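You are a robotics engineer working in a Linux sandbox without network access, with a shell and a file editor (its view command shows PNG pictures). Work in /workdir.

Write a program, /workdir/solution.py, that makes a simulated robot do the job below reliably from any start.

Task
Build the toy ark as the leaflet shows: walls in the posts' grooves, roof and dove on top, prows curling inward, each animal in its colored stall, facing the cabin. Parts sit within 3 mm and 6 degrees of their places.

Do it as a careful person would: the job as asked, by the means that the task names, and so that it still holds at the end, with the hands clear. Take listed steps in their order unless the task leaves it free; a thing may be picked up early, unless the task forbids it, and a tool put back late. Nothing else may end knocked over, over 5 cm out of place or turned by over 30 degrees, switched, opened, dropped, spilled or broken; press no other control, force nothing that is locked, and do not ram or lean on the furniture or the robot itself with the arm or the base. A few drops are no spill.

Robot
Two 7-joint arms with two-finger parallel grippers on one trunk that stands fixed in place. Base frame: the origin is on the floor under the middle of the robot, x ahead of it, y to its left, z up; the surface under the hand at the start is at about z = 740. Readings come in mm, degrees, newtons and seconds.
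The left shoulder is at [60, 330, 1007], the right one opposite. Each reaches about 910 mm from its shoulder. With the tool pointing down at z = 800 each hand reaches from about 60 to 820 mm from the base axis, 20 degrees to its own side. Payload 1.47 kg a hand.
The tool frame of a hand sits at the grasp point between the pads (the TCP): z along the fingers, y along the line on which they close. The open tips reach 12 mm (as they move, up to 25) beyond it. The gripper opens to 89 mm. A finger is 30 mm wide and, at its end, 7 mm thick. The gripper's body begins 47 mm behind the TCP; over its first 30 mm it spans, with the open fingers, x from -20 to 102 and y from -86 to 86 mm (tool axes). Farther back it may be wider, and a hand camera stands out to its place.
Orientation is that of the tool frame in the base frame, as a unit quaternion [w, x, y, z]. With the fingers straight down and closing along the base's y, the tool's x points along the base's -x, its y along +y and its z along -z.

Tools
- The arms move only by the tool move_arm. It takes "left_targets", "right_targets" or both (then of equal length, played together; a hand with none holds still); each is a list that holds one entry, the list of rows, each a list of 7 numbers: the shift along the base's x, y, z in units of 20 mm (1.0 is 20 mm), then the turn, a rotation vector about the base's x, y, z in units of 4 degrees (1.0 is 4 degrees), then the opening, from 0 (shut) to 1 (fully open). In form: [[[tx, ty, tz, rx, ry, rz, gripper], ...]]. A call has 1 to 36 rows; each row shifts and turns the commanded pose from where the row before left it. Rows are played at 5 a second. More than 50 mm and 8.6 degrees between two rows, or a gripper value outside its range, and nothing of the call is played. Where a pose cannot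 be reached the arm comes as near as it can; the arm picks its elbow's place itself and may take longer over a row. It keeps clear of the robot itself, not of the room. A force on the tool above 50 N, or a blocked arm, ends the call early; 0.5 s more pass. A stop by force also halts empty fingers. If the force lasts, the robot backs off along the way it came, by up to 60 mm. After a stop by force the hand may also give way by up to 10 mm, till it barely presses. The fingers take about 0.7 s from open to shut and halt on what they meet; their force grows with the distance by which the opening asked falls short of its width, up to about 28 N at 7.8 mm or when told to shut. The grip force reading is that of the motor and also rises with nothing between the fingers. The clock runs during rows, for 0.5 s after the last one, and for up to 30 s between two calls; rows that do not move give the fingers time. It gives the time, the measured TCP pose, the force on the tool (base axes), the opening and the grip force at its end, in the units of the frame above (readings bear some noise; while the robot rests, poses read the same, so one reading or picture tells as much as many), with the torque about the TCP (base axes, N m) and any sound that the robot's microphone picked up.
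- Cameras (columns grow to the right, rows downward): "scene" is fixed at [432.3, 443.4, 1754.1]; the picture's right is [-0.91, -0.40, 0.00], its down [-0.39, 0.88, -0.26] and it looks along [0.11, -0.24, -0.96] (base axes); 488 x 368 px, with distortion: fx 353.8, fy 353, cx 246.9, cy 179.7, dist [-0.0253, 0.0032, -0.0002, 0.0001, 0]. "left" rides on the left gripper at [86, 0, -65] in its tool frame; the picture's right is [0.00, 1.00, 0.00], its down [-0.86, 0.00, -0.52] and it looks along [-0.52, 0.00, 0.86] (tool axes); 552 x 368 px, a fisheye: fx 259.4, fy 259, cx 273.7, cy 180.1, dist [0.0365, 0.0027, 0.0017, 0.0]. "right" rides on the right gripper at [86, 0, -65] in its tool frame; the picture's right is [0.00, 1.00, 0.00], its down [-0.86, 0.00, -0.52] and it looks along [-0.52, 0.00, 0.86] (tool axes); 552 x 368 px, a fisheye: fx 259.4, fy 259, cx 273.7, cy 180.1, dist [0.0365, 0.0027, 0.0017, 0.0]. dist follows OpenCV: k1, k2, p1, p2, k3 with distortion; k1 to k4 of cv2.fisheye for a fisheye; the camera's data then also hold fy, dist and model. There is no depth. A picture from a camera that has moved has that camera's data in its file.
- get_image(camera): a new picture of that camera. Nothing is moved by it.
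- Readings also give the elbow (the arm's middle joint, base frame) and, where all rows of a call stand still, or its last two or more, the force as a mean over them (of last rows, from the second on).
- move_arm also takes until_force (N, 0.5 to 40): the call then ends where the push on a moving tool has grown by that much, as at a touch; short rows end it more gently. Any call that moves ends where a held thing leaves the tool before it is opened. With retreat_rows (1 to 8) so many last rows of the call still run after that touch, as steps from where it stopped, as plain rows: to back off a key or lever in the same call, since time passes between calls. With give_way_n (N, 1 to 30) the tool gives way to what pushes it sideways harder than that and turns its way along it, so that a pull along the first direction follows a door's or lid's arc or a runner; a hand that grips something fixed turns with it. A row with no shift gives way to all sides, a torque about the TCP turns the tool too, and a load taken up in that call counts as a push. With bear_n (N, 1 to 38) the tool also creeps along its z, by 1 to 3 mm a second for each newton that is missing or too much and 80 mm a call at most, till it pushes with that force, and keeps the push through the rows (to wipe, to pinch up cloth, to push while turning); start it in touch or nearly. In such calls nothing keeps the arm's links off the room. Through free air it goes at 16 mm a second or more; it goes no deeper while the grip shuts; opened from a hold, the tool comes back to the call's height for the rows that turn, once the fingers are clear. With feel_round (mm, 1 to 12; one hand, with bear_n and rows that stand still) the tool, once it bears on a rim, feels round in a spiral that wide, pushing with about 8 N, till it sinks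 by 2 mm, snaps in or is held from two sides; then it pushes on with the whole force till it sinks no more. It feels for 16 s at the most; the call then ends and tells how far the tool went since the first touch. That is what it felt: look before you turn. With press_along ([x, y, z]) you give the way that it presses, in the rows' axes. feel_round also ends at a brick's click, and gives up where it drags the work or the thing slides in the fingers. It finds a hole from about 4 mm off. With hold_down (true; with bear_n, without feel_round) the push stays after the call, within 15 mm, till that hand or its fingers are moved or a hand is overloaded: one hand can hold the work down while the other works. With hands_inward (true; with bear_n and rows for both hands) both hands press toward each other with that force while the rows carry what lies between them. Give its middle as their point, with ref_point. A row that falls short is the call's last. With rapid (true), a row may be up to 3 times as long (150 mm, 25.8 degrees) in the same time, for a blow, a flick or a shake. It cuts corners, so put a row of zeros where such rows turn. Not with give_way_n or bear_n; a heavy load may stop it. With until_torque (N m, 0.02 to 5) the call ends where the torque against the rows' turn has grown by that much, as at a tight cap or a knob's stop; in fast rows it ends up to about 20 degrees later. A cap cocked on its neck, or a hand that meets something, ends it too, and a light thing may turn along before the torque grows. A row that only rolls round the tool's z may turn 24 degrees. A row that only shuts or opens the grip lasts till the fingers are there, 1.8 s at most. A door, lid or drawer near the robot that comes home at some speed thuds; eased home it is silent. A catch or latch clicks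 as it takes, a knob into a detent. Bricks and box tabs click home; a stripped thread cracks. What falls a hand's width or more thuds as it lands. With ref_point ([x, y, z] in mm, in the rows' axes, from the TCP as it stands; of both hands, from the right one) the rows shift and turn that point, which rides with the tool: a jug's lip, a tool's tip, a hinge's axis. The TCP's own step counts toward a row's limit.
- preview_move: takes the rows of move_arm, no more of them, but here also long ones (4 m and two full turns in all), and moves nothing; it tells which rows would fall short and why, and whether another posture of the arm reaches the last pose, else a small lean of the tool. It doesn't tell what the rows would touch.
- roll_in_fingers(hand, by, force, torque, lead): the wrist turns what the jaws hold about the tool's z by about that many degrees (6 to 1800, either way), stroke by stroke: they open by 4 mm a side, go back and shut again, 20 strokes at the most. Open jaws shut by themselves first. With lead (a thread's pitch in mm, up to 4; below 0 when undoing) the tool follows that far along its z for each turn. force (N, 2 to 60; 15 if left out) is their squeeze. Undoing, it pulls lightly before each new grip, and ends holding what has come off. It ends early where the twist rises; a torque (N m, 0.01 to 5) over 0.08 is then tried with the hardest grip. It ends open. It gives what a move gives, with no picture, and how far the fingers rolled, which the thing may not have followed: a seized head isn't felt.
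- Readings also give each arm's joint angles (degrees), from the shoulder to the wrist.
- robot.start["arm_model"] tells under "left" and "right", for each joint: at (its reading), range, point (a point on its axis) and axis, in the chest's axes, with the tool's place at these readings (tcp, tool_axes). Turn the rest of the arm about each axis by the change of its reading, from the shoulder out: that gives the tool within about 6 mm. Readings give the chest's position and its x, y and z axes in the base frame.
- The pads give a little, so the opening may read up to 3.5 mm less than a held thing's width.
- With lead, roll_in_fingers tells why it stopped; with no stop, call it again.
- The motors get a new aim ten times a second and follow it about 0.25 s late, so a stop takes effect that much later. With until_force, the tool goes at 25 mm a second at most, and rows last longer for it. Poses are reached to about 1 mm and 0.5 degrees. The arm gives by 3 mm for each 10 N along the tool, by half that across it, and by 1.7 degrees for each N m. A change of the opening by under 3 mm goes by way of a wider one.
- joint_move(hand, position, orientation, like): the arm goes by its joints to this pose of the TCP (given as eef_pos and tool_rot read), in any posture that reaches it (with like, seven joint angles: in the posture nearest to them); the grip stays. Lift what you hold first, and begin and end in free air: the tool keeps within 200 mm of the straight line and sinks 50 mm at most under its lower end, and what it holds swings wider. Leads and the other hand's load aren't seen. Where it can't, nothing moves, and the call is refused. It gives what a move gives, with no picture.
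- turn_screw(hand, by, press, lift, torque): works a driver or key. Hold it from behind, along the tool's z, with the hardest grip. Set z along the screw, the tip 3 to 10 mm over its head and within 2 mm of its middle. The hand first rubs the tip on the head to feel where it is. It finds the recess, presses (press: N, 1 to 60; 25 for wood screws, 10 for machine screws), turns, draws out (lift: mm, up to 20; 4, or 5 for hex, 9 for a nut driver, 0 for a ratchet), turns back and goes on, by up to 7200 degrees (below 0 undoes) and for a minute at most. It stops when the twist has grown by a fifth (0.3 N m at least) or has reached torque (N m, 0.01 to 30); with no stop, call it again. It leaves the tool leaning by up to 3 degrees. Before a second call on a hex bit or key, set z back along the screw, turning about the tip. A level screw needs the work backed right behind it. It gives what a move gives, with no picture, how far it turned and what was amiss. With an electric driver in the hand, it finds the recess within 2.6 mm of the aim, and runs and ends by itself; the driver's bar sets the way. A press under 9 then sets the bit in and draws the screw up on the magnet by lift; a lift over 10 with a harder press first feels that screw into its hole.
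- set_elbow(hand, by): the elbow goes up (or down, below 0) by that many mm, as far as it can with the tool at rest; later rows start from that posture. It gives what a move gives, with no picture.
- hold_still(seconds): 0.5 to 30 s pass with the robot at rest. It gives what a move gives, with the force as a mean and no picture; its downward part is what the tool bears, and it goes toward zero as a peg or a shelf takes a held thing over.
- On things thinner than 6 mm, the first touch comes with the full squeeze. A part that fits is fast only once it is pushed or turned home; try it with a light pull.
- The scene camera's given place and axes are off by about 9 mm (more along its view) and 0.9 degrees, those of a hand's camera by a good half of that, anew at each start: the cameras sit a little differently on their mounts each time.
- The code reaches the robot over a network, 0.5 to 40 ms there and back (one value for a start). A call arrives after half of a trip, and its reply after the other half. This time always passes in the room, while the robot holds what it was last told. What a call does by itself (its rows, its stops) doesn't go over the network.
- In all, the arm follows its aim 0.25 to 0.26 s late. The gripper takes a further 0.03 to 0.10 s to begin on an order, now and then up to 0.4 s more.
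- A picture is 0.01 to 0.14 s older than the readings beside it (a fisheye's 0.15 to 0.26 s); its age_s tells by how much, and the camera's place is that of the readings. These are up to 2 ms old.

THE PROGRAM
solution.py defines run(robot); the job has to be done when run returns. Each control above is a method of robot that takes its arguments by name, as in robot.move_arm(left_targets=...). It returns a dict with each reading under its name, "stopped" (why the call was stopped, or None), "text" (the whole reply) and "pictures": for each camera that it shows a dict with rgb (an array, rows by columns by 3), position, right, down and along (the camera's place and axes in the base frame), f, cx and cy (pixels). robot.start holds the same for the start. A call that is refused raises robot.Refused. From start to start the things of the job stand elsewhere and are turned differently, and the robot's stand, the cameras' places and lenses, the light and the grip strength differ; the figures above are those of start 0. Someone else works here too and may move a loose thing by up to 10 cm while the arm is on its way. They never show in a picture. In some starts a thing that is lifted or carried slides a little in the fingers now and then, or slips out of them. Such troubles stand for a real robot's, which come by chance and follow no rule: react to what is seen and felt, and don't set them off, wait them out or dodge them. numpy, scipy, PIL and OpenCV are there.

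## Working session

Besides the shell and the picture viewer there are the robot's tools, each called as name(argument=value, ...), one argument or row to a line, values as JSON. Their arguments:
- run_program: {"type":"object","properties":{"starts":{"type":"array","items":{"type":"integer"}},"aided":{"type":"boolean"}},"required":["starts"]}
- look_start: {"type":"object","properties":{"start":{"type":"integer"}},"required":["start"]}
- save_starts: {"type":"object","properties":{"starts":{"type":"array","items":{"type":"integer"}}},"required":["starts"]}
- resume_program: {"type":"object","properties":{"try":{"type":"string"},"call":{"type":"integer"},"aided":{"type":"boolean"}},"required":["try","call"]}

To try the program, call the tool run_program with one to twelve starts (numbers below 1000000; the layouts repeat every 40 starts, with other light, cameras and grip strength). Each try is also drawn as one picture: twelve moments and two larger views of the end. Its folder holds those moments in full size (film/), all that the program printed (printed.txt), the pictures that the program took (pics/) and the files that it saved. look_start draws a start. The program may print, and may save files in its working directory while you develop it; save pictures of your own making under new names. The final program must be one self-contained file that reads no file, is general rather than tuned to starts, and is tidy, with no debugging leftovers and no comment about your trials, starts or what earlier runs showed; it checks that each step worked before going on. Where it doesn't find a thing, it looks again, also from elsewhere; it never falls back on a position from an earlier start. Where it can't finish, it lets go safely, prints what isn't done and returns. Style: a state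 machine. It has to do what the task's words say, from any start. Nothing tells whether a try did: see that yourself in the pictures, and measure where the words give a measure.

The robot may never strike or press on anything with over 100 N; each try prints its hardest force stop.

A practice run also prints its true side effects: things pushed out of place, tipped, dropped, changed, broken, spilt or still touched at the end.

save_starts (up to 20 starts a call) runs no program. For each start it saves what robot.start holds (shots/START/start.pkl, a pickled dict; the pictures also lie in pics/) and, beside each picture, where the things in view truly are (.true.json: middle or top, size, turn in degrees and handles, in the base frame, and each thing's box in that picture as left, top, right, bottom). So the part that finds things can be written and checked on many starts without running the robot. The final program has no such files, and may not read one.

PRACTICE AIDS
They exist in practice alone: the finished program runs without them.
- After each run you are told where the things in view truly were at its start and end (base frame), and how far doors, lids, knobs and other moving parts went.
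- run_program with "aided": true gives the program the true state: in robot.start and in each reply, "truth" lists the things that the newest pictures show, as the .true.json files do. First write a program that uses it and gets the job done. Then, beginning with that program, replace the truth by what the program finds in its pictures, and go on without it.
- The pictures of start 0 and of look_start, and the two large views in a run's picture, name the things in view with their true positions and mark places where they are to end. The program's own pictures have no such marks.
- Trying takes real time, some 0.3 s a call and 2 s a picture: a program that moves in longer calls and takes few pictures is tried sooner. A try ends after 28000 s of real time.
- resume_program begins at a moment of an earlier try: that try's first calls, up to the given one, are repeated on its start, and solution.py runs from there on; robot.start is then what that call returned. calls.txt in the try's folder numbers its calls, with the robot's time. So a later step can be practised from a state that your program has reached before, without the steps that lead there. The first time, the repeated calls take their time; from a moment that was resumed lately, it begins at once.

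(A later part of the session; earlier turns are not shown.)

```bash
cd /workdir; cat src/d_scene.py src/f_plan.py
```

```text
# ------------------------------------------------------------------ what stands where

STOCK = {"post": 4, "door wall": 1, "window wall": 1, "end wall": 2, "elephant": 2, "giraffe": 2, "lion": 2,
         "sheep": 2, "prow": 2, "roof": 1, "dove": 1}
WALLS = ("door wall", "window wall", "end wall")
CONVINCING = 1.0
HOVER = 65.0


class Job(NamedTuple):
    """A part's seat on the hull (the dove's: on the roof), how deep it goes in, and what must be there before."""
    name: str
    x: float
    y: float
    yaw: float
    rim: float
    depth: float
    needs: tuple = ()


JOBS = [*(Job("post", x, y, yaw, DECK, POST_DEPTH) for x, y, yaw in POST_SOCKETS),
        *(Job(name, x, y, yaw, DECK + CABIN, CABIN, ("post",)) for name, x, y, yaw in (
            ("window wall", 0, 36, 0), ("door wall", 0, -36, 0), ("end wall", 55, 0, 90), ("end wall", -55, 0, 90))),
        *(Job(name, x, y, 180 if x > 0 else 0, DECK, STALL_DEPTH)
          for name, (x, _) in STALLS.items() for y in (STALL_ROW, -STALL_ROW)),
        Job("prow", PROW_END, 0, 0, DECK, PROW_DEPTH), Job("prow", -PROW_END, 0, 180, DECK, PROW_DEPTH),
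        Job("roof", 0, 0, 0, DECK + CABIN, PLUG_DEPTH, ("post", *WALLS)),
        Job("dove", 0, 0, 0, RIDGE, PEG_DEPTH, ("roof",))]


class Place(NamedTuple):
    """A pose for a part, in the frame of the thing that takes it this deep (None: on the table)."""
    offset: np.ndarray
    anchor: Thing = None
    depth: float = 0.0
    cost: float = 0.0

    @property
    def pose(self):
        return self.anchor.pose @ self.offset if self.anchor else self.offset

    @property
    def rise(self):
        return max(HOVER, self.depth + 20)

    def holds(self, part, millimetres=3.0, degrees=6.0):
        return (length(carry(self.pose, part.model.middle) - part.middle) < millimetres and
                length(twist(self.pose, part.pose)) < degrees)


def separation(first, second):
    """The least distance between two things, seen from above."""
    first, second = (carry(thing.pose, thing.model.cloud)[:, :2] for thing in (first, second))
    return cKDTree(second).query(first)[0].min()


class Scene:
    def __init__(self):
        self.hull, self.leaflet, self.rack, self.holder = map(Thing, ("hull", "leaflet", "full rack", "holder"))
        self.parts = [Thing(name) for name, count in STOCK.items() for _ in range(count)]
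        self.things = [self.hull, self.leaflet, self.rack, self.holder] + self.parts
        self.table, self.highest = 740.0, 840.0
        self.tabletop, self.bare = np.ones(Layer.SHAPE, bool), np.zeros(Layer.SHAPE)

    def known(self, *but):
        return [thing for thing in self.things if thing.pose is not None and thing not in but]

    def missing(self, things=None):
        return [thing for thing in things or self.things if thing.offset is None]

    def loose(self, *but):
        return [part for part in self.known(*but) if part in self.parts and part.anchor is None]

    def top(self):
        """The height above which nothing on the table is in the way."""
        standing = [thing for thing in self.known(self.leaflet) if not isinstance(thing.anchor, Arm)]
        self.highest = max([self.highest] + [carry(thing.pose, thing.model.corners)[:, 2].max() for thing in standing])
        return self.highest

    def open_jobs(self):
        return [job for job in JOBS if not any(part.job is job for part in self.parts)]

    def ready_jobs(self):
        waiting = {job.name for job in self.open_jobs()}
        return [job for job in self.open_jobs() if not waiting & set(job.needs)]

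    def settle(self):
        """Count each part that sits in a seat of its kind, and no other, as doing that job."""
        for part in self.parts:
            if part.pose is not None and not isinstance(part.anchor, Arm):
                part.job, seats = None, [(job, seat) for job in self.open_jobs() + [part.job] if job and
                                         job.name == part.name for seat in self.seats(job)]
                part.job, seat = next((pair for pair in seats if pair[1].holds(part)), (None, None))
                part.attach(seat and seat.anchor)

    def seats(self, job):
        """The job's place; for a part that is the same from both sides, also turned round."""
        anchor = next(part for part in self.parts if part.name == "roof") if job.name == "dove" else self.hull
        if anchor.pose is None:
            return []
        back = 180 if job.name == "dove" and anchor.pose[:3, 0] @ self.hull.pose[:3, 0] < 0 else 0
        return [Place(flat(job.x, job.y, job.rim - job.depth, job.yaw + back + yaw), anchor, job.depth)
                for yaw in ((0, 180) if job.name in (*WALLS, "roof") else (0,))]

    def neighbours(self, thing, point):
        """The other parts about a point that could make way, the nearest first."""
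        if thing in self.parts and self.aboard(thing):
            near = [part for part in self.known(thing) if part.job and part.name in (*STALLS, *WALLS, "prow")]
        else:
            near = [part for part in self.loose(thing) if part.name not in WALLS]
        near = [(length((part.middle - point)[:2]), part) for part in near]
        return [part for distance, part in sorted(near, key=lambda pair: pair[0]) if distance < 100]

    def aboard(self, part):
        """Whether the part is somewhere above the deck."""
        x, y, z = carry(inverse(self.hull.pose), part.middle)
        return z > DECK - 5 and self.hull.model.distance(np.array([[x, y, 5]]))[0] < 10

    def free_spots(self, part, radius, reserved):
        """Well spread spots of bare table before the hull, with the room to spare around a part of this radius."""
        cells = Layer.cells()
        taken = np.vstack([*reserved, *(carry(thing.pose, thing.model.cloud) for thing in self.known(part))])
        room = np.minimum(cKDTree(taken[:, :2]).query(cells)[0], self.bare.ravel() + 15) - radius
        usable = (room > 0) & (self.bare.ravel() > radius + 5) & (cells[:, 0] < self.hull.pose[0, 3] - 30)
        usable &= length(cells - part.middle[:2]) > 40
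        spots = []
        while usable.any() and len(spots) < 16:
            best = np.argmax(np.where(usable, np.minimum(room, 50) - np.abs(cells[:, 1]) / 15, -np.inf))
            spots.append((cells[best], room[best]))
            usable &= length(cells - cells[best]) > 55
        return spots

    def slots(self, name, on_end=False):
        """Where the rack or the holder can take such a part, also standing on an end if asked."""
        if name in WALLS and self.rack.pose is not None:
            rests = [rest for rest in MODELS[name].rests if rest[2, 2] > 0.9 or on_end and abs(rest[2, 0]) > 0.9]
            return [(self.rack, self.rack.pose @ flat(0, y, SLOT_FLOOR, yaw) @ rest) for y, long in RACK_SLOTS
                    if (long < 80) == (name == "end wall") for rest in rests for yaw in (0, 180)[:1 + on_end]
                    if np.ptp(carry(rest, MODELS[name].corners)[:, 0]) < long]
        if name in ("prow", "dove") and self.holder.pose is not None:
            return [(self.holder, self.holder.pose @ flat(x, 0, SLOT_FLOOR, yaw)) for x, wide in HOLDER_SLOTS
                    for yaw in (0, 90, 180, 270) if (wide > 12) == (name == "prow")]
        return []

    def clashes(self, trial, *but):
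        """Whether the trial would share its room with a known thing."""
        points = carry(trial.pose, 0.8 * trial.model.cloud[::3] + 0.2 * trial.model.middle)
        return any((other.model.distance(carry(inverse(other.pose), points), 1) < -1).mean() > 0.3 or
                   length(other.middle - trial.middle) < 12 for other in self.known(*but)
                   if length(other.middle - trial.middle) < other.model.radius + trial.model.radius)

    def judge(self, name, pose, views, others, spread, turning=True):
        """Fit a pose, and those turned from it that look alike, to the edges; gives the best one's merit and thing."""
        model, rated = MODELS[name], []
        close = min(length(view.eye - carry(pose, model.middle)) for view in views) < 220
        for yaw in (0, *(model.turns if turning else ())):
            trial = Thing(name, pose @ flat(*model.middle, yaw) @ shift(-model.middle), spread)
            share, count = refine(trial, views, others, spread, spans=COARSE if close or model.radius > 80 else FINE)
            rated.append((share, count, likeness(trial, views, others)[0], trial))
            if share + rated[0][2] < CONVINCING - 0.45 and not yaw:
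                break
        share, _, paint, best = max(rated, key=lambda r: (r[0] - 0.5) * r[1] / rated[0][1] + r[2])
        if name == "post" and turning and share + paint > CONVINCING - 0.45:
            ends = [np.eye(4), shift(2 * model.middle) @ turn(X, 180)][:1 + (best.pose[2, 2] < 0.9)]
            ways = [Thing(name, best.pose @ end @ turn(Z, yaw), spread) for end in ends for yaw in range(0, 360, 90)]
            best = max(ways, key=lambda trial: contrast(trial, views, others))
            share, _ = refine(best, views, others, spread)
        return share + paint, best

    def confirm(self, thing, views):
        """Whether the views leave the thing near its pose, which they then improve."""
        others = self.known(thing)
        if likeness(thing, views, others)[1] < min(0.2, (35 / thing.model.radius) ** 2):
            return True
        merit, trial = self.judge(thing.name, thing.pose, views, others, thing.play, False)
        if merit > CONVINCING - 0.3:
            thing.pose = trial.pose
        return merit > CONVINCING - 0.3

    def examine(self, part, views):
        """See whether a part that was seated is still there, and whether it is raised, tipped or turned round."""
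        others, pose = self.known(part), part.pose
        near = best_views(views, part.middle, part.model.radius, others, 4)
        if not near or likeness(part, near, others)[1] < 0.2:
            return
        tips = [(0, 0, 0)] if part.name in ("post", *WALLS) else [(0, 0, 0), 9 * Y, -9 * Y, 12 * X, -12 * X]
        poses = [pose] + [pose @ shift(3 * Z) @ turn(tip) for tip in tips] + [pose @ turn(Z, 180)] * (part.name in STALLS)
        share, best = best_fit(part.name, poses, near, others, ADRIFT)
        if share < 0.47 or share + likeness(best, near, others)[0] < CONVINCING - 0.3:
            part.lose()
        elif not Place(pose).holds(best):
            part.pose, part.play = best.pose, ADRIFT

    def notice_gaps(self, view):
        """Give up the poses of nearby things where the view shows bare table instead."""
        for thing in self.loose():
            if length(thing.middle - view.eye) < 330:
                score, share = likeness(thing, [view], self.known(thing))
                if score < -0.25 and share > 0.5:
                    thing.lose()

    def adopt(self, rated, least):
        """Give the best of the rated poses to the things that are missing; says whether any was taken."""
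        before = len(self.missing())
        for merit, trial in sorted(rated, key=lambda pair: -pair[0]):
            wanted = [thing for thing in self.missing() if thing.name == trial.name]
            if merit > least and wanted and not self.clashes(trial):
                wanted[0].pose, wanted[0].play, wanted[0].merit = trial.pose, trial.play, merit
        return len(self.missing()) < before

    def candidates(self, things, views, height, fallen=False):
        """Rated poses of the missing ones among the things, from blobs of their paint at a height above the table."""
        names, rated = [thing.name for thing in self.missing(things)], []
        layer = Layer(views, self.table + height, self.known()) if names else None
        for name in sorted(set(names)):
            model = MODELS[name]
            for seed in layer.peaks(model.paint, model.radius, self.tabletop)[:names.count(name) + 3]:
                near = best_views(views, seed, model.radius, self.known(), 5)
                rests = model.rests[1:] if fallen else model.rests[:1]
                found = guesses(model, rests, seed - Z * height, near) if near else []
                rated += [self.judge(name, pose, near, self.known(), ON_LEVEL)
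                          for score, pose in found if score > 0.2 and not self.clashes(Thing(name, pose))]
        return rated

    def search(self, things, views, height, least=CONVINCING):
        """Look for things that stand on the table."""
        while self.adopt(self.candidates(things, views, height), least):
            pass

    def slot_candidates(self, views):
        """Rated poses of the missing parts in the rack and the holder."""
        rated = []
        for name in sorted({part.name for part in self.missing(self.parts)}):
            for _, pose in self.slots(name):
                near = best_views(views, carry(pose, MODELS[name].middle), 20, self.known(), 6)
                if near and not self.clashes(Thing(name, pose)):
                    merit, trial = self.judge(name, pose, near, self.known(), IN_SLOT, False)
                    rated.append((merit + 0.2, trial))
        return rated

    def tumbled_candidates(self, part, views):
        """Rated poses of a part that may lean on or lie on top of other things, about where it was last seen."""
        model, known, found = part.model, self.known(), []
        allowed = (length(Layer.cells() - part.last_seen[:2]) < 180).reshape(Layer.SHAPE)
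        for height in (12, 38, DECK + 12, DECK + 45):
            layer = Layer(views, self.table + height, [other for other in known if other in self.parts])
            for seed in layer.peaks(model.paint, model.radius, allowed)[:3]:
                near = best_views(views, seed, model.radius, known, 4)
                found += tumble(model, shift(seed - model.middle), near, (7, 7, 9, 120, 120, 120)) if len(near) > 1 else []
        found = [guess for guess in sorted(found, key=lambda guess: -guess[0])
                 if guess[0] > 0.3 and not self.clashes(Thing(part.name, guess[1]))]
        return [self.judge(part.name, pose, near, known, ADRIFT) for pose in distinct(model, found, 8)
                if (near := best_views(views, carry(pose, model.middle), model.radius, known, 5))]

    def search_parts(self, views):
        """Look for the missing parts in the slots, standing on the table, lying on it, and lying anyhow."""
        while self.adopt(self.slot_candidates(views), CONVINCING + 0.3):
            pass
        standing = [part for part in self.parts if part.name not in WALLS]
        while self.missing(self.parts):
            rated = self.slot_candidates(views) + self.candidates(standing, views, 28)
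            if self.adopt(rated, CONVINCING + 0.25):
                continue
            rated += self.candidates(self.parts, views, 8, fallen=True)
            for part in self.missing(self.parts):
                if part.last_seen is not None:
                    rated += [(merit - 0.08, trial) for merit, trial in self.tumbled_candidates(part, views)]
< truncated lines 269-296 >
...s: 1 - view.evidence(pixels, TABLE).clip(0)) > 0.65
        clutter = cv2.morphologyEx(clutter.astype("u1"), cv2.MORPH_OPEN, np.ones((5, 5))) | ~self.tabletop
        self.bare = Layer.STEP * cv2.distanceTransform(np.pad(1 - clutter, 1), cv2.DIST_L2, 5)[1:-1, 1:-1]

# ------------------------------------------------------------------ plans

LEANS = (0, 12, -12, 24, -24, 36, -36, 45, -45, 54, -54)
GAP = 4.0
DETOUR = 5.0
CLEARINGS = 4
HANDY_DEPTH, HANDY_REACH = 705.0, 762.0


class Grasp(NamedTuple):
    """The tool's pose in a thing's frame, the width between the pads, the opening on the way in, and its flaws."""
    tool: np.ndarray
    width: float
    opening: int
    cost: float = 0.0
    square: bool = True


class Move(NamedTuple):
    """An arm takes a thing to a place by a grasp or, with a pull, hooks it and draws it that way."""
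    cost: float
    thing: Thing
    arm: Arm
    grasp: Grasp
    place: Place = None
    pull: np.ndarray = None


def pinch(model, pad, square):
    """The grasp that results when pads, 10 mm from their ends at this frame, close on the model."""
    points = carry(inverse(pad), model.cloud)
    beside = np.maximum(np.abs(points[:, 0]) - 15, np.abs(points[:, 2] + 6) - 16)
    between = points[beside < 0]
    if len(between) < 6:
        return None
    low, high = between[:, 1].min(), between[:, 1].max()
    opening = round(high - low + (2 if square else 3.5) * GAP)
    patches = [between[np.abs(between[:, 1] - face) < (0.6 if square else 1.2), ::2] for face in (low, high)]
    centres = np.array([patch.mean(0) for patch in patches])
    lever = length(carry(pad, np.insert(centres.mean(0), 1, 0)) - model.mass_centre)
    cost = length(centres[0] - centres[1]) / 8 + (lever + abs(centres[0, 0])) / 30
    if square:
        cost += (22 / (10 + min(2 * abs(np.linalg.det(np.cov(patch.T, bias=True))) ** 0.25 for patch in patches))) ** 5
    else:
        slope = np.ptp(points[beside < 3, 1]) - (high - low)
        cost += 2 + slope + (10 / (4 + min(length(np.ptp(patch, axis=0)) for patch in patches))) ** 2
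    tool = pad @ shift(0, (low + high) / 2, 10 - fingertip(high - low))
    if cost > 6 or opening > FULL_OPENING or \
            hand_solid(opening).distance(carry(inverse(tool), model.cloud), 3).min() < 2.5:
        return None
    return Grasp(tool, high - low, opening, cost, square)


@lru_cache(None)
def grasps(name, up, square):
    """Ways to pinch a part that rests with this direction up: square on its flat sides, or any other way."""
    model, found = MODELS[name], []
    axis = min((Y, X, Z), key=lambda direction: abs(direction @ up) // 0.4)
    up = unit(up - axis * (axis @ up))
    level = shift(model.mass_centre)
    level[:3, :3] = np.c_[np.cross(axis, up), axis, up]
    for skew, lean in itertools.product(range(0, 180, 30), LEANS):
        frame = level @ turn(Z, skew)
        if square != (np.abs(frame[0 if name == "post" else 1:2, 1]).max() > 0.99):
            continue
        points, tried = carry(inverse(frame), model.cloud), []
        corner = np.abs(turn(Y, lean)[2, :3]) @ (15, 0, 10)
        for along in np.ptp(points[:, 0]) * np.array([0, 0.15, -0.15, 0.3, -0.3]):
            top = points[np.abs(points[:, 0] - along) < 15, 2].max()
            tried += [pinch(model, frame @ shift(along, 0, lowest + corner) @ turn(Y, lean) @ down(0), square)
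                      for lowest in np.unique(np.maximum(top - np.array([13, 20, 28, 38]), points[:, 2].min() + 2))]
        tried = sorted(filter(None, tried), key=lambda grasp: grasp.cost)[:10 if square else 4]
        found += [grasp._replace(tool=grasp.tool @ turn(Z, flip)) for grasp in tried for flip in (0, 180)]
    return found


@lru_cache(None)
def repertoire(name, ups, kinds):
    """The grasps of these kinds for all the directions up, with their tool poses and the corners of their hands."""
    choices = [grasp for up in ups for square in kinds for grasp in grasps(name, up, square)]
    hands = [carry(grasp.tool, hand_solid(grasp.opening).corners) for grasp in choices]
    return choices, np.array([grasp.tool for grasp in choices]), np.array(hands, "f4")


class Planner:
    """Chooses moves for the scene as it stands."""

    def __init__(self, scene, arms):
        self.scene, self.arms, self.rated = scene, arms, {}

    def cloud(self, thing, middle):
        """Points of all other things near the middle."""
        points = np.vstack([carry(other.pose, other.model.cloud) for other in self.scene.known(thing)])
        return points[length((points - middle)[:, :2]) < 220]

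    def clearance(self, tool, opening, cloud):
        hand = hand_solid(opening)
        lowest = carry(tool, hand.corners)[:, 2].min()
        points = carry(inverse(tool), cloud[cloud[:, 2] > lowest - 8])
        return min(hand.distance(points, 8).min(initial=8), lowest - self.scene.table + 1)

    def fits(self, arm, thing, place, grasp, room=1.5):
        tool = place.pose @ grasp.tool
        return (self.clearance(tool, grasp.opening, self.cloud(thing, tool[:3, 3])) > room and
                arm.reaches([shift(0, 0, place.rise) @ tool, tool]))

    def rate(self, part, place, choices, tools, hands):
        """What it costs each arm (rows) to hold the part at the place by each grasp (columns)."""
        pose, key = place.pose, (place.pose.tobytes(), id(choices))
        if key in self.rated:
            return self.rated[key]
        tools = pose @ tools
        lean = np.degrees(np.arccos(-tools[:, 2, 2].clip(-1, 1)))
        spare = np.array([np.minimum(arm.spare(tools), arm.spare(shift(0, 0, place.rise) @ tools)) for arm in self.arms])
        usable = (spare > 0) & (lean < max(LEANS) + 3) & (np.abs(tools[:, 2, 1]) < 0.45)
        room = (hands @ pose[2, :3].astype("f4")).min(1) + pose[2, 3] - self.scene.table + 1
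        if place.anchor or not place.cost:
            cloud = self.cloud(part, pose[:3, 3])
            for index in np.flatnonzero(usable.any(0) & (room > 1.5)):
                room[index] = self.clearance(tools[index], choices[index].opening, cloud)
        costs = (lean / 30) ** 2 + (np.maximum(30 - spare, 0) / 30) ** 2 + (np.maximum(8 - room, 0) / 4) ** 2
        return self.rated.setdefault(key, np.where(usable & (room > 1.5), costs, np.inf).astype("f4"))

    def stops(self, part, reserved=(), lying=False):
        """Places where the part can wait: free slots, and roomy spots on the table."""
        scene, model = self.scene, part.model
        stops = [Place(inverse(stand.pose) @ pose, stand, SLOT_DEPTH, 1.0)
                 for stand, pose in scene.slots(part.name, lying) if not scene.clashes(Thing(part.name, pose), part)]
        rests = [] if part.name in WALLS else model.rests[:1]
        if lying:
            rests = [rest for rest in model.rests if rest[2, 2] > 0.9 or abs(rest[2, 1]) > 0.9 or
                     part.name in ("post", "roof", *WALLS)]
        for rest in rests:
            radius, wobble = length(carry(rest, model.corners)[:, :2]).max() + 10, (11 / model.tipping(rest)) ** 2
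            stops += [Place(flat(*spot, scene.table, yaw) @ rest, cost=wobble + (max(45 - room, 0) / 25) ** 2)
                      for spot, room in scene.free_spots(part, radius, reserved)[:6 if lying else 16]
                      for yaw in range(0, 360, 30)]
        return stops

    def route(self, part, seats, stops, kinds=(True,)):
        """The first move on the cheapest way, by any of the stops, to one of the seats; with no seats, to a stop."""
        places = [Place(part.pose), *seats, *stops]
        ups = sorted({tuple(place.pose[2, :3].round(1) + 0.0) for place in places})
        choices, tools, hands = repertoire(part.name, tuple(ups), kinds)
        if not choices:
            return None
        costs = np.array([self.rate(part, place, choices, tools, hands) for place in places])
        flaws, rough = np.array([(grasp.cost, not grasp.square) for grasp in choices], "f4").T
        tolls = np.array([flaws + place.cost + DETOUR * (bool(place.cost) + rough * bool(place.anchor))
                          for place in places], "f4")[:, None]
        goals = np.array([bool(place.cost) != bool(seats) for place in places]) & (np.arange(len(places)) > 0)
        for _ in range(80):
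            left = np.where(goals, 0, np.inf).astype("f4")
            for _ in range(4 if stops else 1):
                onward = costs + tolls + left[:, None, None]
                left = np.minimum(left, (costs + onward.min(0)).min((1, 2)))
            if np.isinf(left[0]):
                return None
            here, holds, totals = 0, [], costs + onward.min(0)
            while not goals[here]:
                way = np.unravel_index(totals[here].argmin(), totals[here].shape)
                holds += [(here, *way), (here := onward[:, way[0], way[1]].argmin(), *way)]
            failed = next((hold for hold in holds
                           if not self.fits(self.arms[hold[1]], part, places[hold[0]], choices[hold[2]])), None)
            if failed is None:
                place, arm, grasp = holds[1]
                return Move(left[0], part, self.arms[arm], choices[grasp], places[place])
            place, arm, grasp = failed
            alike = (length(tools[:, :3, 3] - tools[grasp, :3, 3]) < 8) & (dot(tools[:, :3, 0], tools[grasp, :3, 0]) > 0.999)
            costs[place, arm, alike] = np.inf
        return None

    def relay(self, part, seats, reserved=()):
        """A move by way of a stop, with a square grasp if that will do; a fallen part may be turned over by stages."""
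        return (self.route(part, seats, self.stops(part, reserved)) or
                self.route(part, seats, self.stops(part, reserved, part.pose[2, 2] < 0.9), (True, False)))

    def bring(self, parts, seats):
        """The best move that takes one of the parts to one of the seats, or on its way there."""
        move = cheapest(self.route(part, seats, []) for part in parts)
        if move and move.cost < 2 * DETOUR:
            return move
        return cheapest([move, *(self.relay(part, seats) for part in parts)])

    def clear(self, things, reserved=()):
        """A move that sets one of the things aside."""
        return next(filter(None, (self.relay(thing, [], reserved) for thing in things if thing.moves < CLEARINGS)), None)

    def nearest_arm(self, point):
        return min(self.arms, key=lambda arm: length(arm.shoulder - point))

    def draw(self, thing, hooks, pull, goal):
        """Pull a thing by one of the hooks; if loose parts are in its way to the goal, set one aside first."""
        scene, arm, moves = self.scene, self.nearest_arm((thing.pose @ hooks[0].tool)[:3, 3]), []
        for hook in hooks:
            tools = [shift(step) @ thing.pose @ hook.tool for step in (0 * Z, pull, HOVER * Z)]
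            if arm.reaches(tools):
                cloud = self.cloud(thing, tools[0][:3, 3])
                room = min(self.clearance(tool, hook.opening, cloud) for tool in tools[:2])
                moves.append(Move(hook.cost + (DETOUR if room < 2 else 0), thing, arm, hook, pull=pull))
        move = cheapest(moves)
        if move:
            swept = [Thing(thing.name, pose) for pose in (shift(pull / 2) @ thing.pose, goal)]
            near = [part for part in scene.loose(thing) if min(separation(part, other) for other in swept) < 8]
            if move.cost >= DETOUR:
                near += scene.neighbours(thing, (thing.pose @ move.grasp.tool)[:3, 3])[:1]
            reserved = np.vstack([carry(other.pose, other.model.cloud) for other in swept])
            return self.clear(near, reserved) or (move if move.cost < DETOUR else None)
        return None

    def draw_hull(self, margin=0):
        """If some seats are hard to reach, draw the hull's farther end in with a fingertip in an outer stall."""
        hull, shoulder = self.scene.hull, self.nearest_arm(self.scene.rack.middle).shoulder
        facing = turn(Z, 0 if hull.pose[0, 1] > 0 else 180)
        axis = (hull.pose @ facing)[:3, 0]
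        end, slant = np.copysign(STALLS["lion"][0], axis[0]), abs(axis[0]) * STALLS["lion"][0]
        cabin = carry(hull.pose, [(55, 0, 0), (-55, 0, 0), (0, 43, 0), (0, -43, 0)])
        excess = max(hull.pose[0, 3] + slant - HANDY_DEPTH, length((cabin - shoulder)[:, :2]).max() - HANDY_REACH)
        if excess < -margin:
            return None
        way = np.clip(max(excess + slant, 1.7 * slant), 15, 40)
        stall = facing @ shift(end, -STALL_ROW, DECK - STALL_DEPTH + 2)
        hooks = [Grasp(stall @ down(0, lean, 90) @ shift(0, -21, 1 - fingertip(35)) @ turn(Z, flip), 0, 35, lean / 15)
                 for lean in (14, 24, 34) for flip in (0, 180)]
        goal = shift(-0.4 * way * X) @ hull.pose @ turn(Z, np.copysign(way / 4.3, end))
        return self.draw(hull, hooks, -(way + 4) * X, goal)

    def draw_roof(self, roof):
        """Hook the shut fingers behind the nearer end of the ridge, to turn it and draw it in."""
        along, across = (self.nearest_arm(roof.middle).shoulder - roof.middle) @ roof.pose[:3, :2]
        facing = flat(0, 0, 0, 0 if across < 0 else 180)
        hooks = [Grasp(facing @ shift(-end * np.sign(along * across), behind, 38) @ down(-90, lean, 90) @
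                       shift(15.5, 0, -fingertip(0)), 0, 0, lean / 15)
                 for end, behind, lean in ((40, 22, 15), (40, 22, 30), (40, 22, 42), (56, 22, 44), (56, 28, 55), (56, 34, 63))]
        pull = -55 * (roof.pose @ facing)[:3, 1]
        return self.draw(roof, hooks, pull, shift(pull / 2) @ roof.pose)

    def make_room(self, parts):
        """A move that takes one of the neighbours of the parts well away from them."""
        for part in parts:
            move = self.clear(self.scene.neighbours(part, part.middle), np.c_[circle(*part.middle[:2], 80), [0] * 12])
            if move:
                return move
        return None

    def next_move(self, job):
        """What to do next for the job: make the hull and the parts easy to reach, then bring a part to its seat."""
        scene, hull = self.scene, self.scene.hull
        parts = [part for part in scene.loose() if part.name == job.name]
        aboard = [part for part in scene.loose() if scene.aboard(part)]
        behind = [part for part in scene.loose() if part.name not in (*WALLS, "roof") and
                  part.middle[0] > hull.middle[0] and abs(part.middle[1] - hull.middle[1]) < 260]
        begun, upright = any(part.job for part in scene.parts), any(part.pose[2, 2] > 0.9 for part in parts)
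        return (self.clear(aboard) or self.make_room(aboard) or (None if begun else self.draw_hull()) or
                self.clear(behind) or self.bring(parts, scene.seats(job)) or
                upright and (self.draw_roof(*parts) if job.name == "roof" else self.draw_hull(20 * (job.name in WALLS))) or
                self.make_room(parts))


def cheapest(moves):
    return min(filter(None, moves), key=lambda move: move.cost, default=None)
```

```bash
cd /workdir; cat src/b_models.py src/e_arm.py
```

```text
# ------------------------------------------------------------------ the toy

TABLE, WOOD, BROWN, CREAM, RED, ORANGE, YELLOW, GREY, WHITE, GREEN, BLUE, BLACK = range(12)

DECK, CABIN, RIDGE = 54.0, 72.0, 50.0
STALL_DEPTH, POST_DEPTH, PROW_DEPTH, PLUG_DEPTH, PEG_DEPTH = 6.5, 14.0, 14.0, 8.0, 14.0
POST_SOCKETS = [(55, 36, 0), (-55, 36, 90), (-55, -36, 180), (55, -36, -90)]
STALLS = {"elephant": (96, GREY), "giraffe": (-96, YELLOW), "lion": (144, ORANGE), "sheep": (-144, WHITE)}
STALL_ROW, PROW_END = 21.0, 182.0
RACK_SLOTS = [(-57, 62), (-19, 100), (19, 62), (57, 100)]
HOLDER_SLOTS = [(-58, 16), (0, 9.5), (58, 16)]
SLOT_FLOOR, SLOT_DEPTH = 6.0, 14.0


def decal(paint, thickness, outline):
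    return Prism(paint, "y", -thickness / 2 - 0.05, thickness / 2 + 0.05, outline)


def hull_model(beam=(72, 71.5, 70.2, 68, 64.6, 58.9, 51, 40.1, 25.8, 7.7), stall=(41.2, 17.2), socket=(21, 15)):
    half = np.c_[[0, 30, 60, 80, 100, 120, 140, 160, 180, 200], beam]
    half = np.vstack([half[:0:-1] * [-1, 1], half])
    outline = np.vstack([half, half[::-1] * [1, -1]])
    floors = [(paint, STALL_DEPTH, oblong(x, y, *stall))
              for x, paint in STALLS.values() for y in (-STALL_ROW, STALL_ROW)]
    floors += [(BROWN, POST_DEPTH, oblong(x, y, socket[0], socket[0])) for x, y, _ in POST_SOCKETS]
    floors += [(BROWN, PROW_DEPTH, oblong(x, 0, socket[1], socket[1])) for x in (-PROW_END, PROW_END)]
    prisms = [Prism(WOOD, "z", 0, DECK, outline, [hole for _, _, hole in floors])]
    prisms += [Prism(paint, "z", 0, DECK - depth, hole) for paint, depth, hole in floors]
    model = Model("hull", prisms, 5)
    model.edges = model.edges[model.edges[:, 0, 2] > DECK - STALL_DEPTH - 0.1]
    upward = model.skin[:, 1, 2] > 0.5
    model.skin, model.skin_paints = model.skin[upward], model.skin_paints[upward]
    return model


def post_model(groove=7.2, depth=5, foot=14):
    g, d = groove / 2, depth - 10
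    notched = [(10, 10), (-10, 10), (-10, g), (d, g), (d, -g), (-10, -g), (-10, -10),
               (-g, -10), (-g, d), (g, d), (g, -10), (10, -10)]
    return Model("post", [block(BROWN, (-10, 10), (-10, 10), (0, foot)), Prism(BROWN, "z", foot, 86, notched)], 3,
                 (30, -30))


def wall_model(name, long, paint, pictures):
    prisms = [block(CREAM, (-long / 2, long / 2), (-3, 3), (0, 71))]
    return Model(name, prisms + [decal(paint, 6, outline) for outline in pictures], 4, ())


def animal_model(name, outline, spots=()):
    prisms = [block(GREEN, (-20, 20), (-8, 8), (0, 8)), Prism(STALLS[name][1], "y", -7, 7, outline)]
    return Model(name, prisms + [decal(BROWN, 14, spot) for spot in spots], 2.5)


def roof_model(ridge=138, long=138, eave=(52, 10, 13), shoulder=35, plug=(44, 31), hole=8.5):
    wide, under, over = eave
    section = [(-wide, under), (wide, under), (wide, over), (8, shoulder), (-8, shoulder), (-wide, over)]
    return Model("roof", [Prism(RED, "x", -long / 2, long / 2, section),
                          Prism(BROWN, "z", shoulder, 50, oblong(0, 0, ridge, 16), [oblong(0, 0, hole, hole)]),
                          block(WOOD, (-plug[0], plug[0]), (-plug[1], plug[1]), (0, under))], 4, ())


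def stand_model(name, long, wide, slots, boards=()):
    plate = Prism(WOOD, "z", 0, SLOT_FLOOR + SLOT_DEPTH, oblong(0, 0, long, wide), [oblong(*slot) for slot in slots])
    return Model(name, [plate] + [Prism(CREAM, "z", SLOT_FLOOR, 77, oblong(*board)) for board in boards], 5)


def leaflet_model():
    """The leaning sheet; the bare table before it is part of what it is known by."""
    model = Model("leaflet", [Prism(WHITE, "y", -208, 208, [(0, 0), (4, 0), (142, 268), (138, 268)])], 8)
    sheet = model.skin[(model.skin[:, 1, 0] < 0) & (model.skin[:, 0, 2] < 70)]
    apron = np.array([[(x, y, 0), Z] for x in (-8, -20) for y in range(-200, 201, 20)] +
                     [[(x, y, 0), Z] for x in (2, 10, 18) for y in (-235, -220, 220, 235)])
    model.skin, model.skin_paints = np.vstack([sheet, apron]), np.repeat([WHITE, TABLE], [len(sheet), len(apron)])
    return model


GIRAFFE = [(-17, 8), (-11.5, 8), (-10.2, 27), (0, 27), (2, 8), (7.2, 8), (8, 36), (13, 65), (21, 63.5), (22, 67.5),
           (14.5, 74), (13.5, 80), (11, 80), (10.3, 74), (7.3, 72), (-1.3, 43), (-14.5, 39), (-17.5, 35)]
LION = [(-19, 8), (-13.4, 8), (-12, 17.5), (1, 17.5), (1.5, 8), (8.4, 8), (9, 20), (14.2, 23), (16, 27), (21, 29),
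        (21.3, 33.5), (18.3, 38), (14.2, 43), (5.7, 44.5), (0, 40), (-1.5, 33), (-17.2, 32), (-19.7, 27)]
ELEPHANT = [(-19.7, 8), (-11, 8), (-10.5, 18), (-3, 18), (-2.5, 8), (6.3, 8), (6.5, 28), (12, 30), (14.7, 27),
            (16.7, 14), (20.7, 14.5), (22, 30), (20, 42.5), (13, 48), (-1, 45), (-12, 45.5), (-18, 40), (-20.3, 32)]
SHEEP = [(-14, 8), (-9, 8), (-8.7, 16), (2.7, 16), (3, 8), (8, 8), (8.7, 18), (11.4, 24), (18.5, 24.5), (21.4, 29),
         (17.4, 36.5), (10.4, 38), (7, 35), (-3.6, 36.5), (-13.6, 34.5), (-18.7, 28.5), (-17, 20), (-14, 18)]
DOVE = [(-4, 22), (5, 22), (11, 27), (13, 33), (18, 35), (14, 36.5), (10, 40), (5, 38.5), (3, 35), (-1, 46),
        (-10, 50), (-8, 34.5), (-19.5, 35.5), (-16.5, 27.5)]
PROW = [(-7, 0), (7, 0), (7, 16), (8.3, 28), (13.6, 43.5), (14.4, 58), (9.6, 66.5), (1, 68.7), (-5.6, 64.5),
        (-6, 57), (0, 54.5), (1, 45), (-4.2, 29), (-7, 16)]
DOOR = [(-14, 1), (14, 1), *circle(0, 39, 14)[:7]]

MODELS = {model.name: model for model in (
    hull_model(), leaflet_model(), post_model(), roof_model(),
    wall_model("door wall", 98, GREEN, [DOOR]),
    wall_model("window wall", 98, BLUE, [circle(-20, 48, 9), circle(20, 48, 9)]),
    wall_model("end wall", 60, BLUE, [circle(0, 48, 9)]),
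    animal_model("giraffe", GIRAFFE), animal_model("lion", LION, [circle(7.5, 32.5, 9)]),
    animal_model("elephant", ELEPHANT), animal_model("sheep", SHEEP),
    Model("dove", [Prism(WHITE, "y", -6, 6, DOVE), Prism(BROWN, "z", 0, 22, circle(0, 0, 3.7))], 2.5),
    Model("prow", [Prism(BROWN, "y", -7, 7, PROW)], 2.5),
    stand_model("rack", 125, 143, [(0, y, long, 7.5) for y, long in RACK_SLOTS]),
    stand_model("full rack", 125, 143, [], [(0, y, long - 2, 6) for y, long in RACK_SLOTS]),
    stand_model("holder", 160, 40, [(x, 0, wide, wide) for x, wide in HOLDER_SLOTS]))}


# ------------------------------------------------------------------ the hand

FULL_OPENING = 89.0
NOMINAL_MOUNT = shift(86, 0, -65)
NOMINAL_MOUNT[:3, :3] = np.array([[0, 1, 0], [-0.8558, 0, -0.5174], [-0.5174, 0, 0.8558]]).T


def fingertip(width):
    """How far the fingertips stand beyond the TCP at this opening."""
    return float(np.interp(width, [0, 13, 27, 45, 67, 89], [24.4, 25.1, 25.1, 23.6, 19.6, 12.4]))


@lru_cache(None)
def hand_solid(width, with_camera=True):
    """Fingers, linkage, body and wrist in the tool frame."""
    pad, tip = width / 2, fingertip(width)
    elbow_y, elbow_z = np.interp(width, [13, 44, 89], [60, 73, 86]), np.interp(width, [13, 44, 89], [-37, -44, -60])
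    prisms = [block(BLACK, (-28, 37), (-56, 56), (-100, -45)), block(BLACK, (-46, 46), (-56, 56), (-290, -100))]
    link = np.array([(pad + 3, tip - 40), (pad + 18, tip - 40), (elbow_y, elbow_z), (elbow_y, -85), (12, -85), (12, -47)])
    for side in (-1, 1):
        prisms += [block(BLACK, (-15.5, 15.5), sorted(side * np.array([pad, pad + 7.5])), (tip - 42, tip)),
                   block(BLACK, (-10, 10), sorted(side * np.array([pad + 7.5, pad + 13])), (tip - 42, tip - 9)),
                   Prism(BLACK, "x", -16, 16, link * [side, 1])]
    if with_camera:
        prisms += [block(BLACK, (-61, -28), (-22, 22), (-124, -80)), block(BLACK, (70, 116), (-23, 23), (-102, -53)),
                   block(BLACK, (36, 75), (-14, 14), (-130, -80))]
    return Solid(prisms)


# ------------------------------------------------------------------ the arms

LONGEST_STRETCH = 640.0


def down(yaw, lean=0.0, towards=0.0):
    """Fingers down with the camera at yaw + 180 degrees, then leant so that they point towards a heading."""
    return turn(carry(turn(Z, towards), -Y), lean) @ turn(Z, yaw) @ turn(Y, 180)


class Setback(Exception):
    """A step did not go as planned; the text says what was seen or felt."""


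class Arm:
    def __init__(self, robot, side):
        self.robot, self.side, self.sign = robot, side, 1 if side == "left" else -1
        model, chest = robot.start["arm_model"][side], np.array(robot.start["chest position"])
        self.home, self.ranges = np.array(model["at"]), np.array(model["range"])
        self.points, self.axes = model["point"] + chest, unit(np.array(model["axis"]))
        self.home_tool = shift(model["tcp"] + chest)
        self.home_tool[:3, :3] = Rotation.from_matrix(np.transpose(model["tool_axes"])).as_matrix()
        self.shoulder = self.points[1]
        self.parking = shift(330, 520 * self.sign, 1080) @ down(180)
        self.camera = Camera()
        self.note(robot.start)
        self.aim, self.opening = self.pose, min(self.width, FULL_OPENING)

    def note(self, reply):
        self.pose = shift(reply[self.side + "_eef_pos"])
        self.pose[:3, :3] = Rotation.from_quat(np.roll(reply[self.side + "_tool_rot"], -1)).as_matrix()
        self.width = reply[self.side + "_gripper_width"]
        self.force = np.array(reply[self.side + "_force"])
        self.stopped = reply.get("stopped")

    def chain(self, joints):
        """For rows of joint angles: the tool's poses, and each joint's point and axis."""
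        poses, points, axes = np.tile(np.eye(4), (len(joints), 1, 1)), [], []
        for point, axis, angles in zip(self.points, self.axes, (joints - self.home).T):
            points.append(poses[:, :3, :3] @ point + poses[:, :3, 3])
            axes.append(poses[:, :3, :3] @ axis)
            poses[:, :3, :3] = poses[:, :3, :3] @ Rotation.from_rotvec(np.outer(angles, axis), True).as_matrix()
            poses[:, :3, 3] = points[-1] - poses[:, :3, :3] @ point
        return poses @ self.home_tool, np.stack(points, 1), np.stack(axes, 1)

    def posture(self, poses, swivel):
        """Elbow-up joint angles for the poses, and whether the arm can take each with ease."""
        poses = np.array(poses).reshape(-1, 4, 4)
        joints = np.tile([0.0, 20, swivel, 90, 0, 70, 0], (len(poses), 1))
        joints[:, 0] = self.axes[0, 2] * heading((poses[:, :3, 3] - 247 * poses[:, :3, 2] - self.shoulder).T)
        free = [0, 1, 3, 4, 5, 6]
        for step in range(14):
            tools, points, axes = self.chain(joints)
            swing = Rotation.from_matrix(poses[:, :3, :3] @ tools[:, :3, :3].transpose(0, 2, 1)).as_rotvec()
            if not step:
                joints[:, 6] = np.sign((swing * axes[:, 6]).sum(1)) * np.degrees(length(swing))
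                continue
            error = np.c_[(poses[:, :3, 3] - tools[:, :3, 3]) / 300, swing]
            rates = np.concatenate([np.cross(axes, tools[:, None, :3, 3] - points) / 300, axes], 2)[:, free]
            change = np.linalg.solve(rates @ rates.transpose(0, 2, 1) + 3e-4 * np.eye(6), rates @ error[..., None])[..., 0]
            joints[:, free] += np.degrees(change) / np.maximum(1, np.abs(change).max(1) / 0.4)[:, None]
        joints[:, 6] = (joints[:, 6] + 180) % 360 - 180
        legal = ((joints > self.ranges[:, 0] + 8) & (joints < self.ranges[:, 1] - 8)).all(1)
        legal &= (joints[:, 5] > 10) & (np.abs(joints[:, 4]) < 125) & (length(error) < 0.003)
        return joints, legal & (length(points[:, 4] - self.shoulder) < LONGEST_STRETCH + 5)

    def spare(self, poses):
        """A quick estimate of the reach, in mm, that is left at each pose."""
        wrist = poses[:, :3, 3] - 247 * poses[:, :3, 2] - self.shoulder
        return LONGEST_STRETCH - np.hypot(dot(wrist, poses[:, :3, 2]), length(np.cross(wrist, poses[:, :3, 2])) - 76)

    def reaches(self, poses):
        """Joint angles for the first pose from which all are reached with ease, the elbow swung if need be."""
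        for swivel in (0, 30, -30, 60):
            joints, legal = self.posture(poses, swivel)
            if legal.all() and np.ptp(joints, axis=0).max() < 60:
                return joints[0].tolist()
        return None

    def rows(self, goal, step=40.0):
        """Rows that take the commanded pose straight to the goal."""
        way, swing = goal[:3, 3] - self.aim[:3, 3], twist(self.aim, goal)
        count = int(max(1, np.ceil(length(way) / step), np.ceil(length(swing) / 8)))
        return [np.r_[way / 20 / count, swing / 4 / count, self.opening / FULL_OPENING].tolist()] * count

    def play(self, rows, **options):
        self.note(self.robot.move_arm(**{self.side + "_targets": [rows]}, **options))

    def glide(self, goal, step=40.0, touch=None):
        """Go straight to the goal; with touch, stop at a push of that many newtons and say so."""
        start, rows = self.aim, self.rows(goal, step)
        self.aim = goal
        for first in range(0, len(rows), 36):
            self.play(rows[first:first + 36], **({"until_force": touch} if touch else {}))
            if self.stopped:
                way = unit(goal[:3, 3] - start[:3, 3])
                self.aim = shift(way * (way @ (self.pose - goal)[:3, 3])) @ goal
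                if not touch:
                    raise Setback(f"the {self.side} arm was {self.stopped}")
                return True
        return False

    def edge(self, goal, touch=6.0):
        """Go to the goal with care, through what ought to be free air."""
        if self.glide(goal, 5, touch):
            raise Setback(f"the {self.side} arm was {self.stopped}")

    def steer(self, hold, target, gain, step=5.0, touch=2.5):
        """Take a held part to the target's height, making up for a share of its measured error on the way."""
        now, pivot = self.pose @ hold, (self.aim @ hold)[:3, 3]
        way, swing = (target - now)[:3, 3] * [gain, gain, 1], gain * twist(now, target)
        return self.glide(shift(pivot + way) @ turn(swing) @ shift(-pivot) @ self.aim, step, touch)

    def rub(self, radius, push):
        """Go round a small circle while bearing down."""
        steps = np.diff(np.vstack([(0, 0), circle(0, 0, radius, 8), (radius, 0), (0, 0)]), axis=0)
        self.play([[x / 20, y / 20, 0, 0, 0, 0, self.opening / FULL_OPENING] for x, y in steps.tolist()],
                  bear_n=push, press_along=[0, 0, -1])
        self.aim = shift(0, 0, self.pose[2, 3] - 0.3 * push - self.aim[2, 3]) @ self.aim

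    def jump(self, goal, *then):
        """Go to the goal by the joints, in a posture that also suits the poses that follow."""
        joints = self.reaches([goal, *then]) or self.reaches([goal]) or self.posture(goal, 0)[0][0].tolist()
        orientation = np.roll(Rotation.from_matrix(goal[:3, :3]).as_quat(), 1)
        self.note(self.robot.joint_move(hand=self.side, position=goal[:3, 3].tolist(),
                                        orientation=orientation.tolist(), like=joints))
        self.aim = self.pose if self.stopped else goal
        if self.stopped:
            raise Setback(f"the {self.side} arm was {self.stopped}")

    def within_reach(self, pose):
        """The pose, drawn in towards the shoulder if it has to be."""
        inwards = unit((self.shoulder - pose[:3, 3]) * [1, 1, 0])
        poses = [shift(inwards * distance) @ pose for distance in range(0, 400, 8)]
        return poses[np.argmax(self.spare(np.array(poses)) > -1)]

    def aloft(self, pose, height):
        return self.within_reach(shift(0, 0, max(0, height - pose[2, 3])) @ pose)

    def travel(self, goal, height, *then):
        """Rise to the height, cross over and come down to the goal."""
        if self.aim[2, 3] < height - 5:
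            self.glide(self.aloft(self.aim, height))
        hub = shift(480, 280 * self.sign, max(height, 1020))
        for detour in ([], [hub @ down(180)], [hub @ down(90 * self.sign), hub @ down(180)]):
            try:
                for pose in detour:
                    self.jump(pose)
                self.jump(self.aloft(goal, height), goal, *then)
                break
            except self.robot.Refused:
                if detour:
                    self.glide(shift(hub[:3, 3] - self.aim[:3, 3]) @ self.aim)
        else:
            raise Setback(f"the {self.side} arm finds no way to {goal[:3, 3].round()}")
        if length((self.aim - goal)[:3, 3]) > 1:
            self.edge(goal)

    def grip(self, opening):
        self.opening = float(np.clip(opening, 0, FULL_OPENING))
        self.play(self.rows(self.aim))

    def rest(self):
        self.note(self.robot.hold_still(seconds=0.5))

    def look(self):
        self.rest()
        picture = self.robot.get_image(camera=self.side)["pictures"][self.side]
        return View(picture, self.pose, self.width, self.camera)
```

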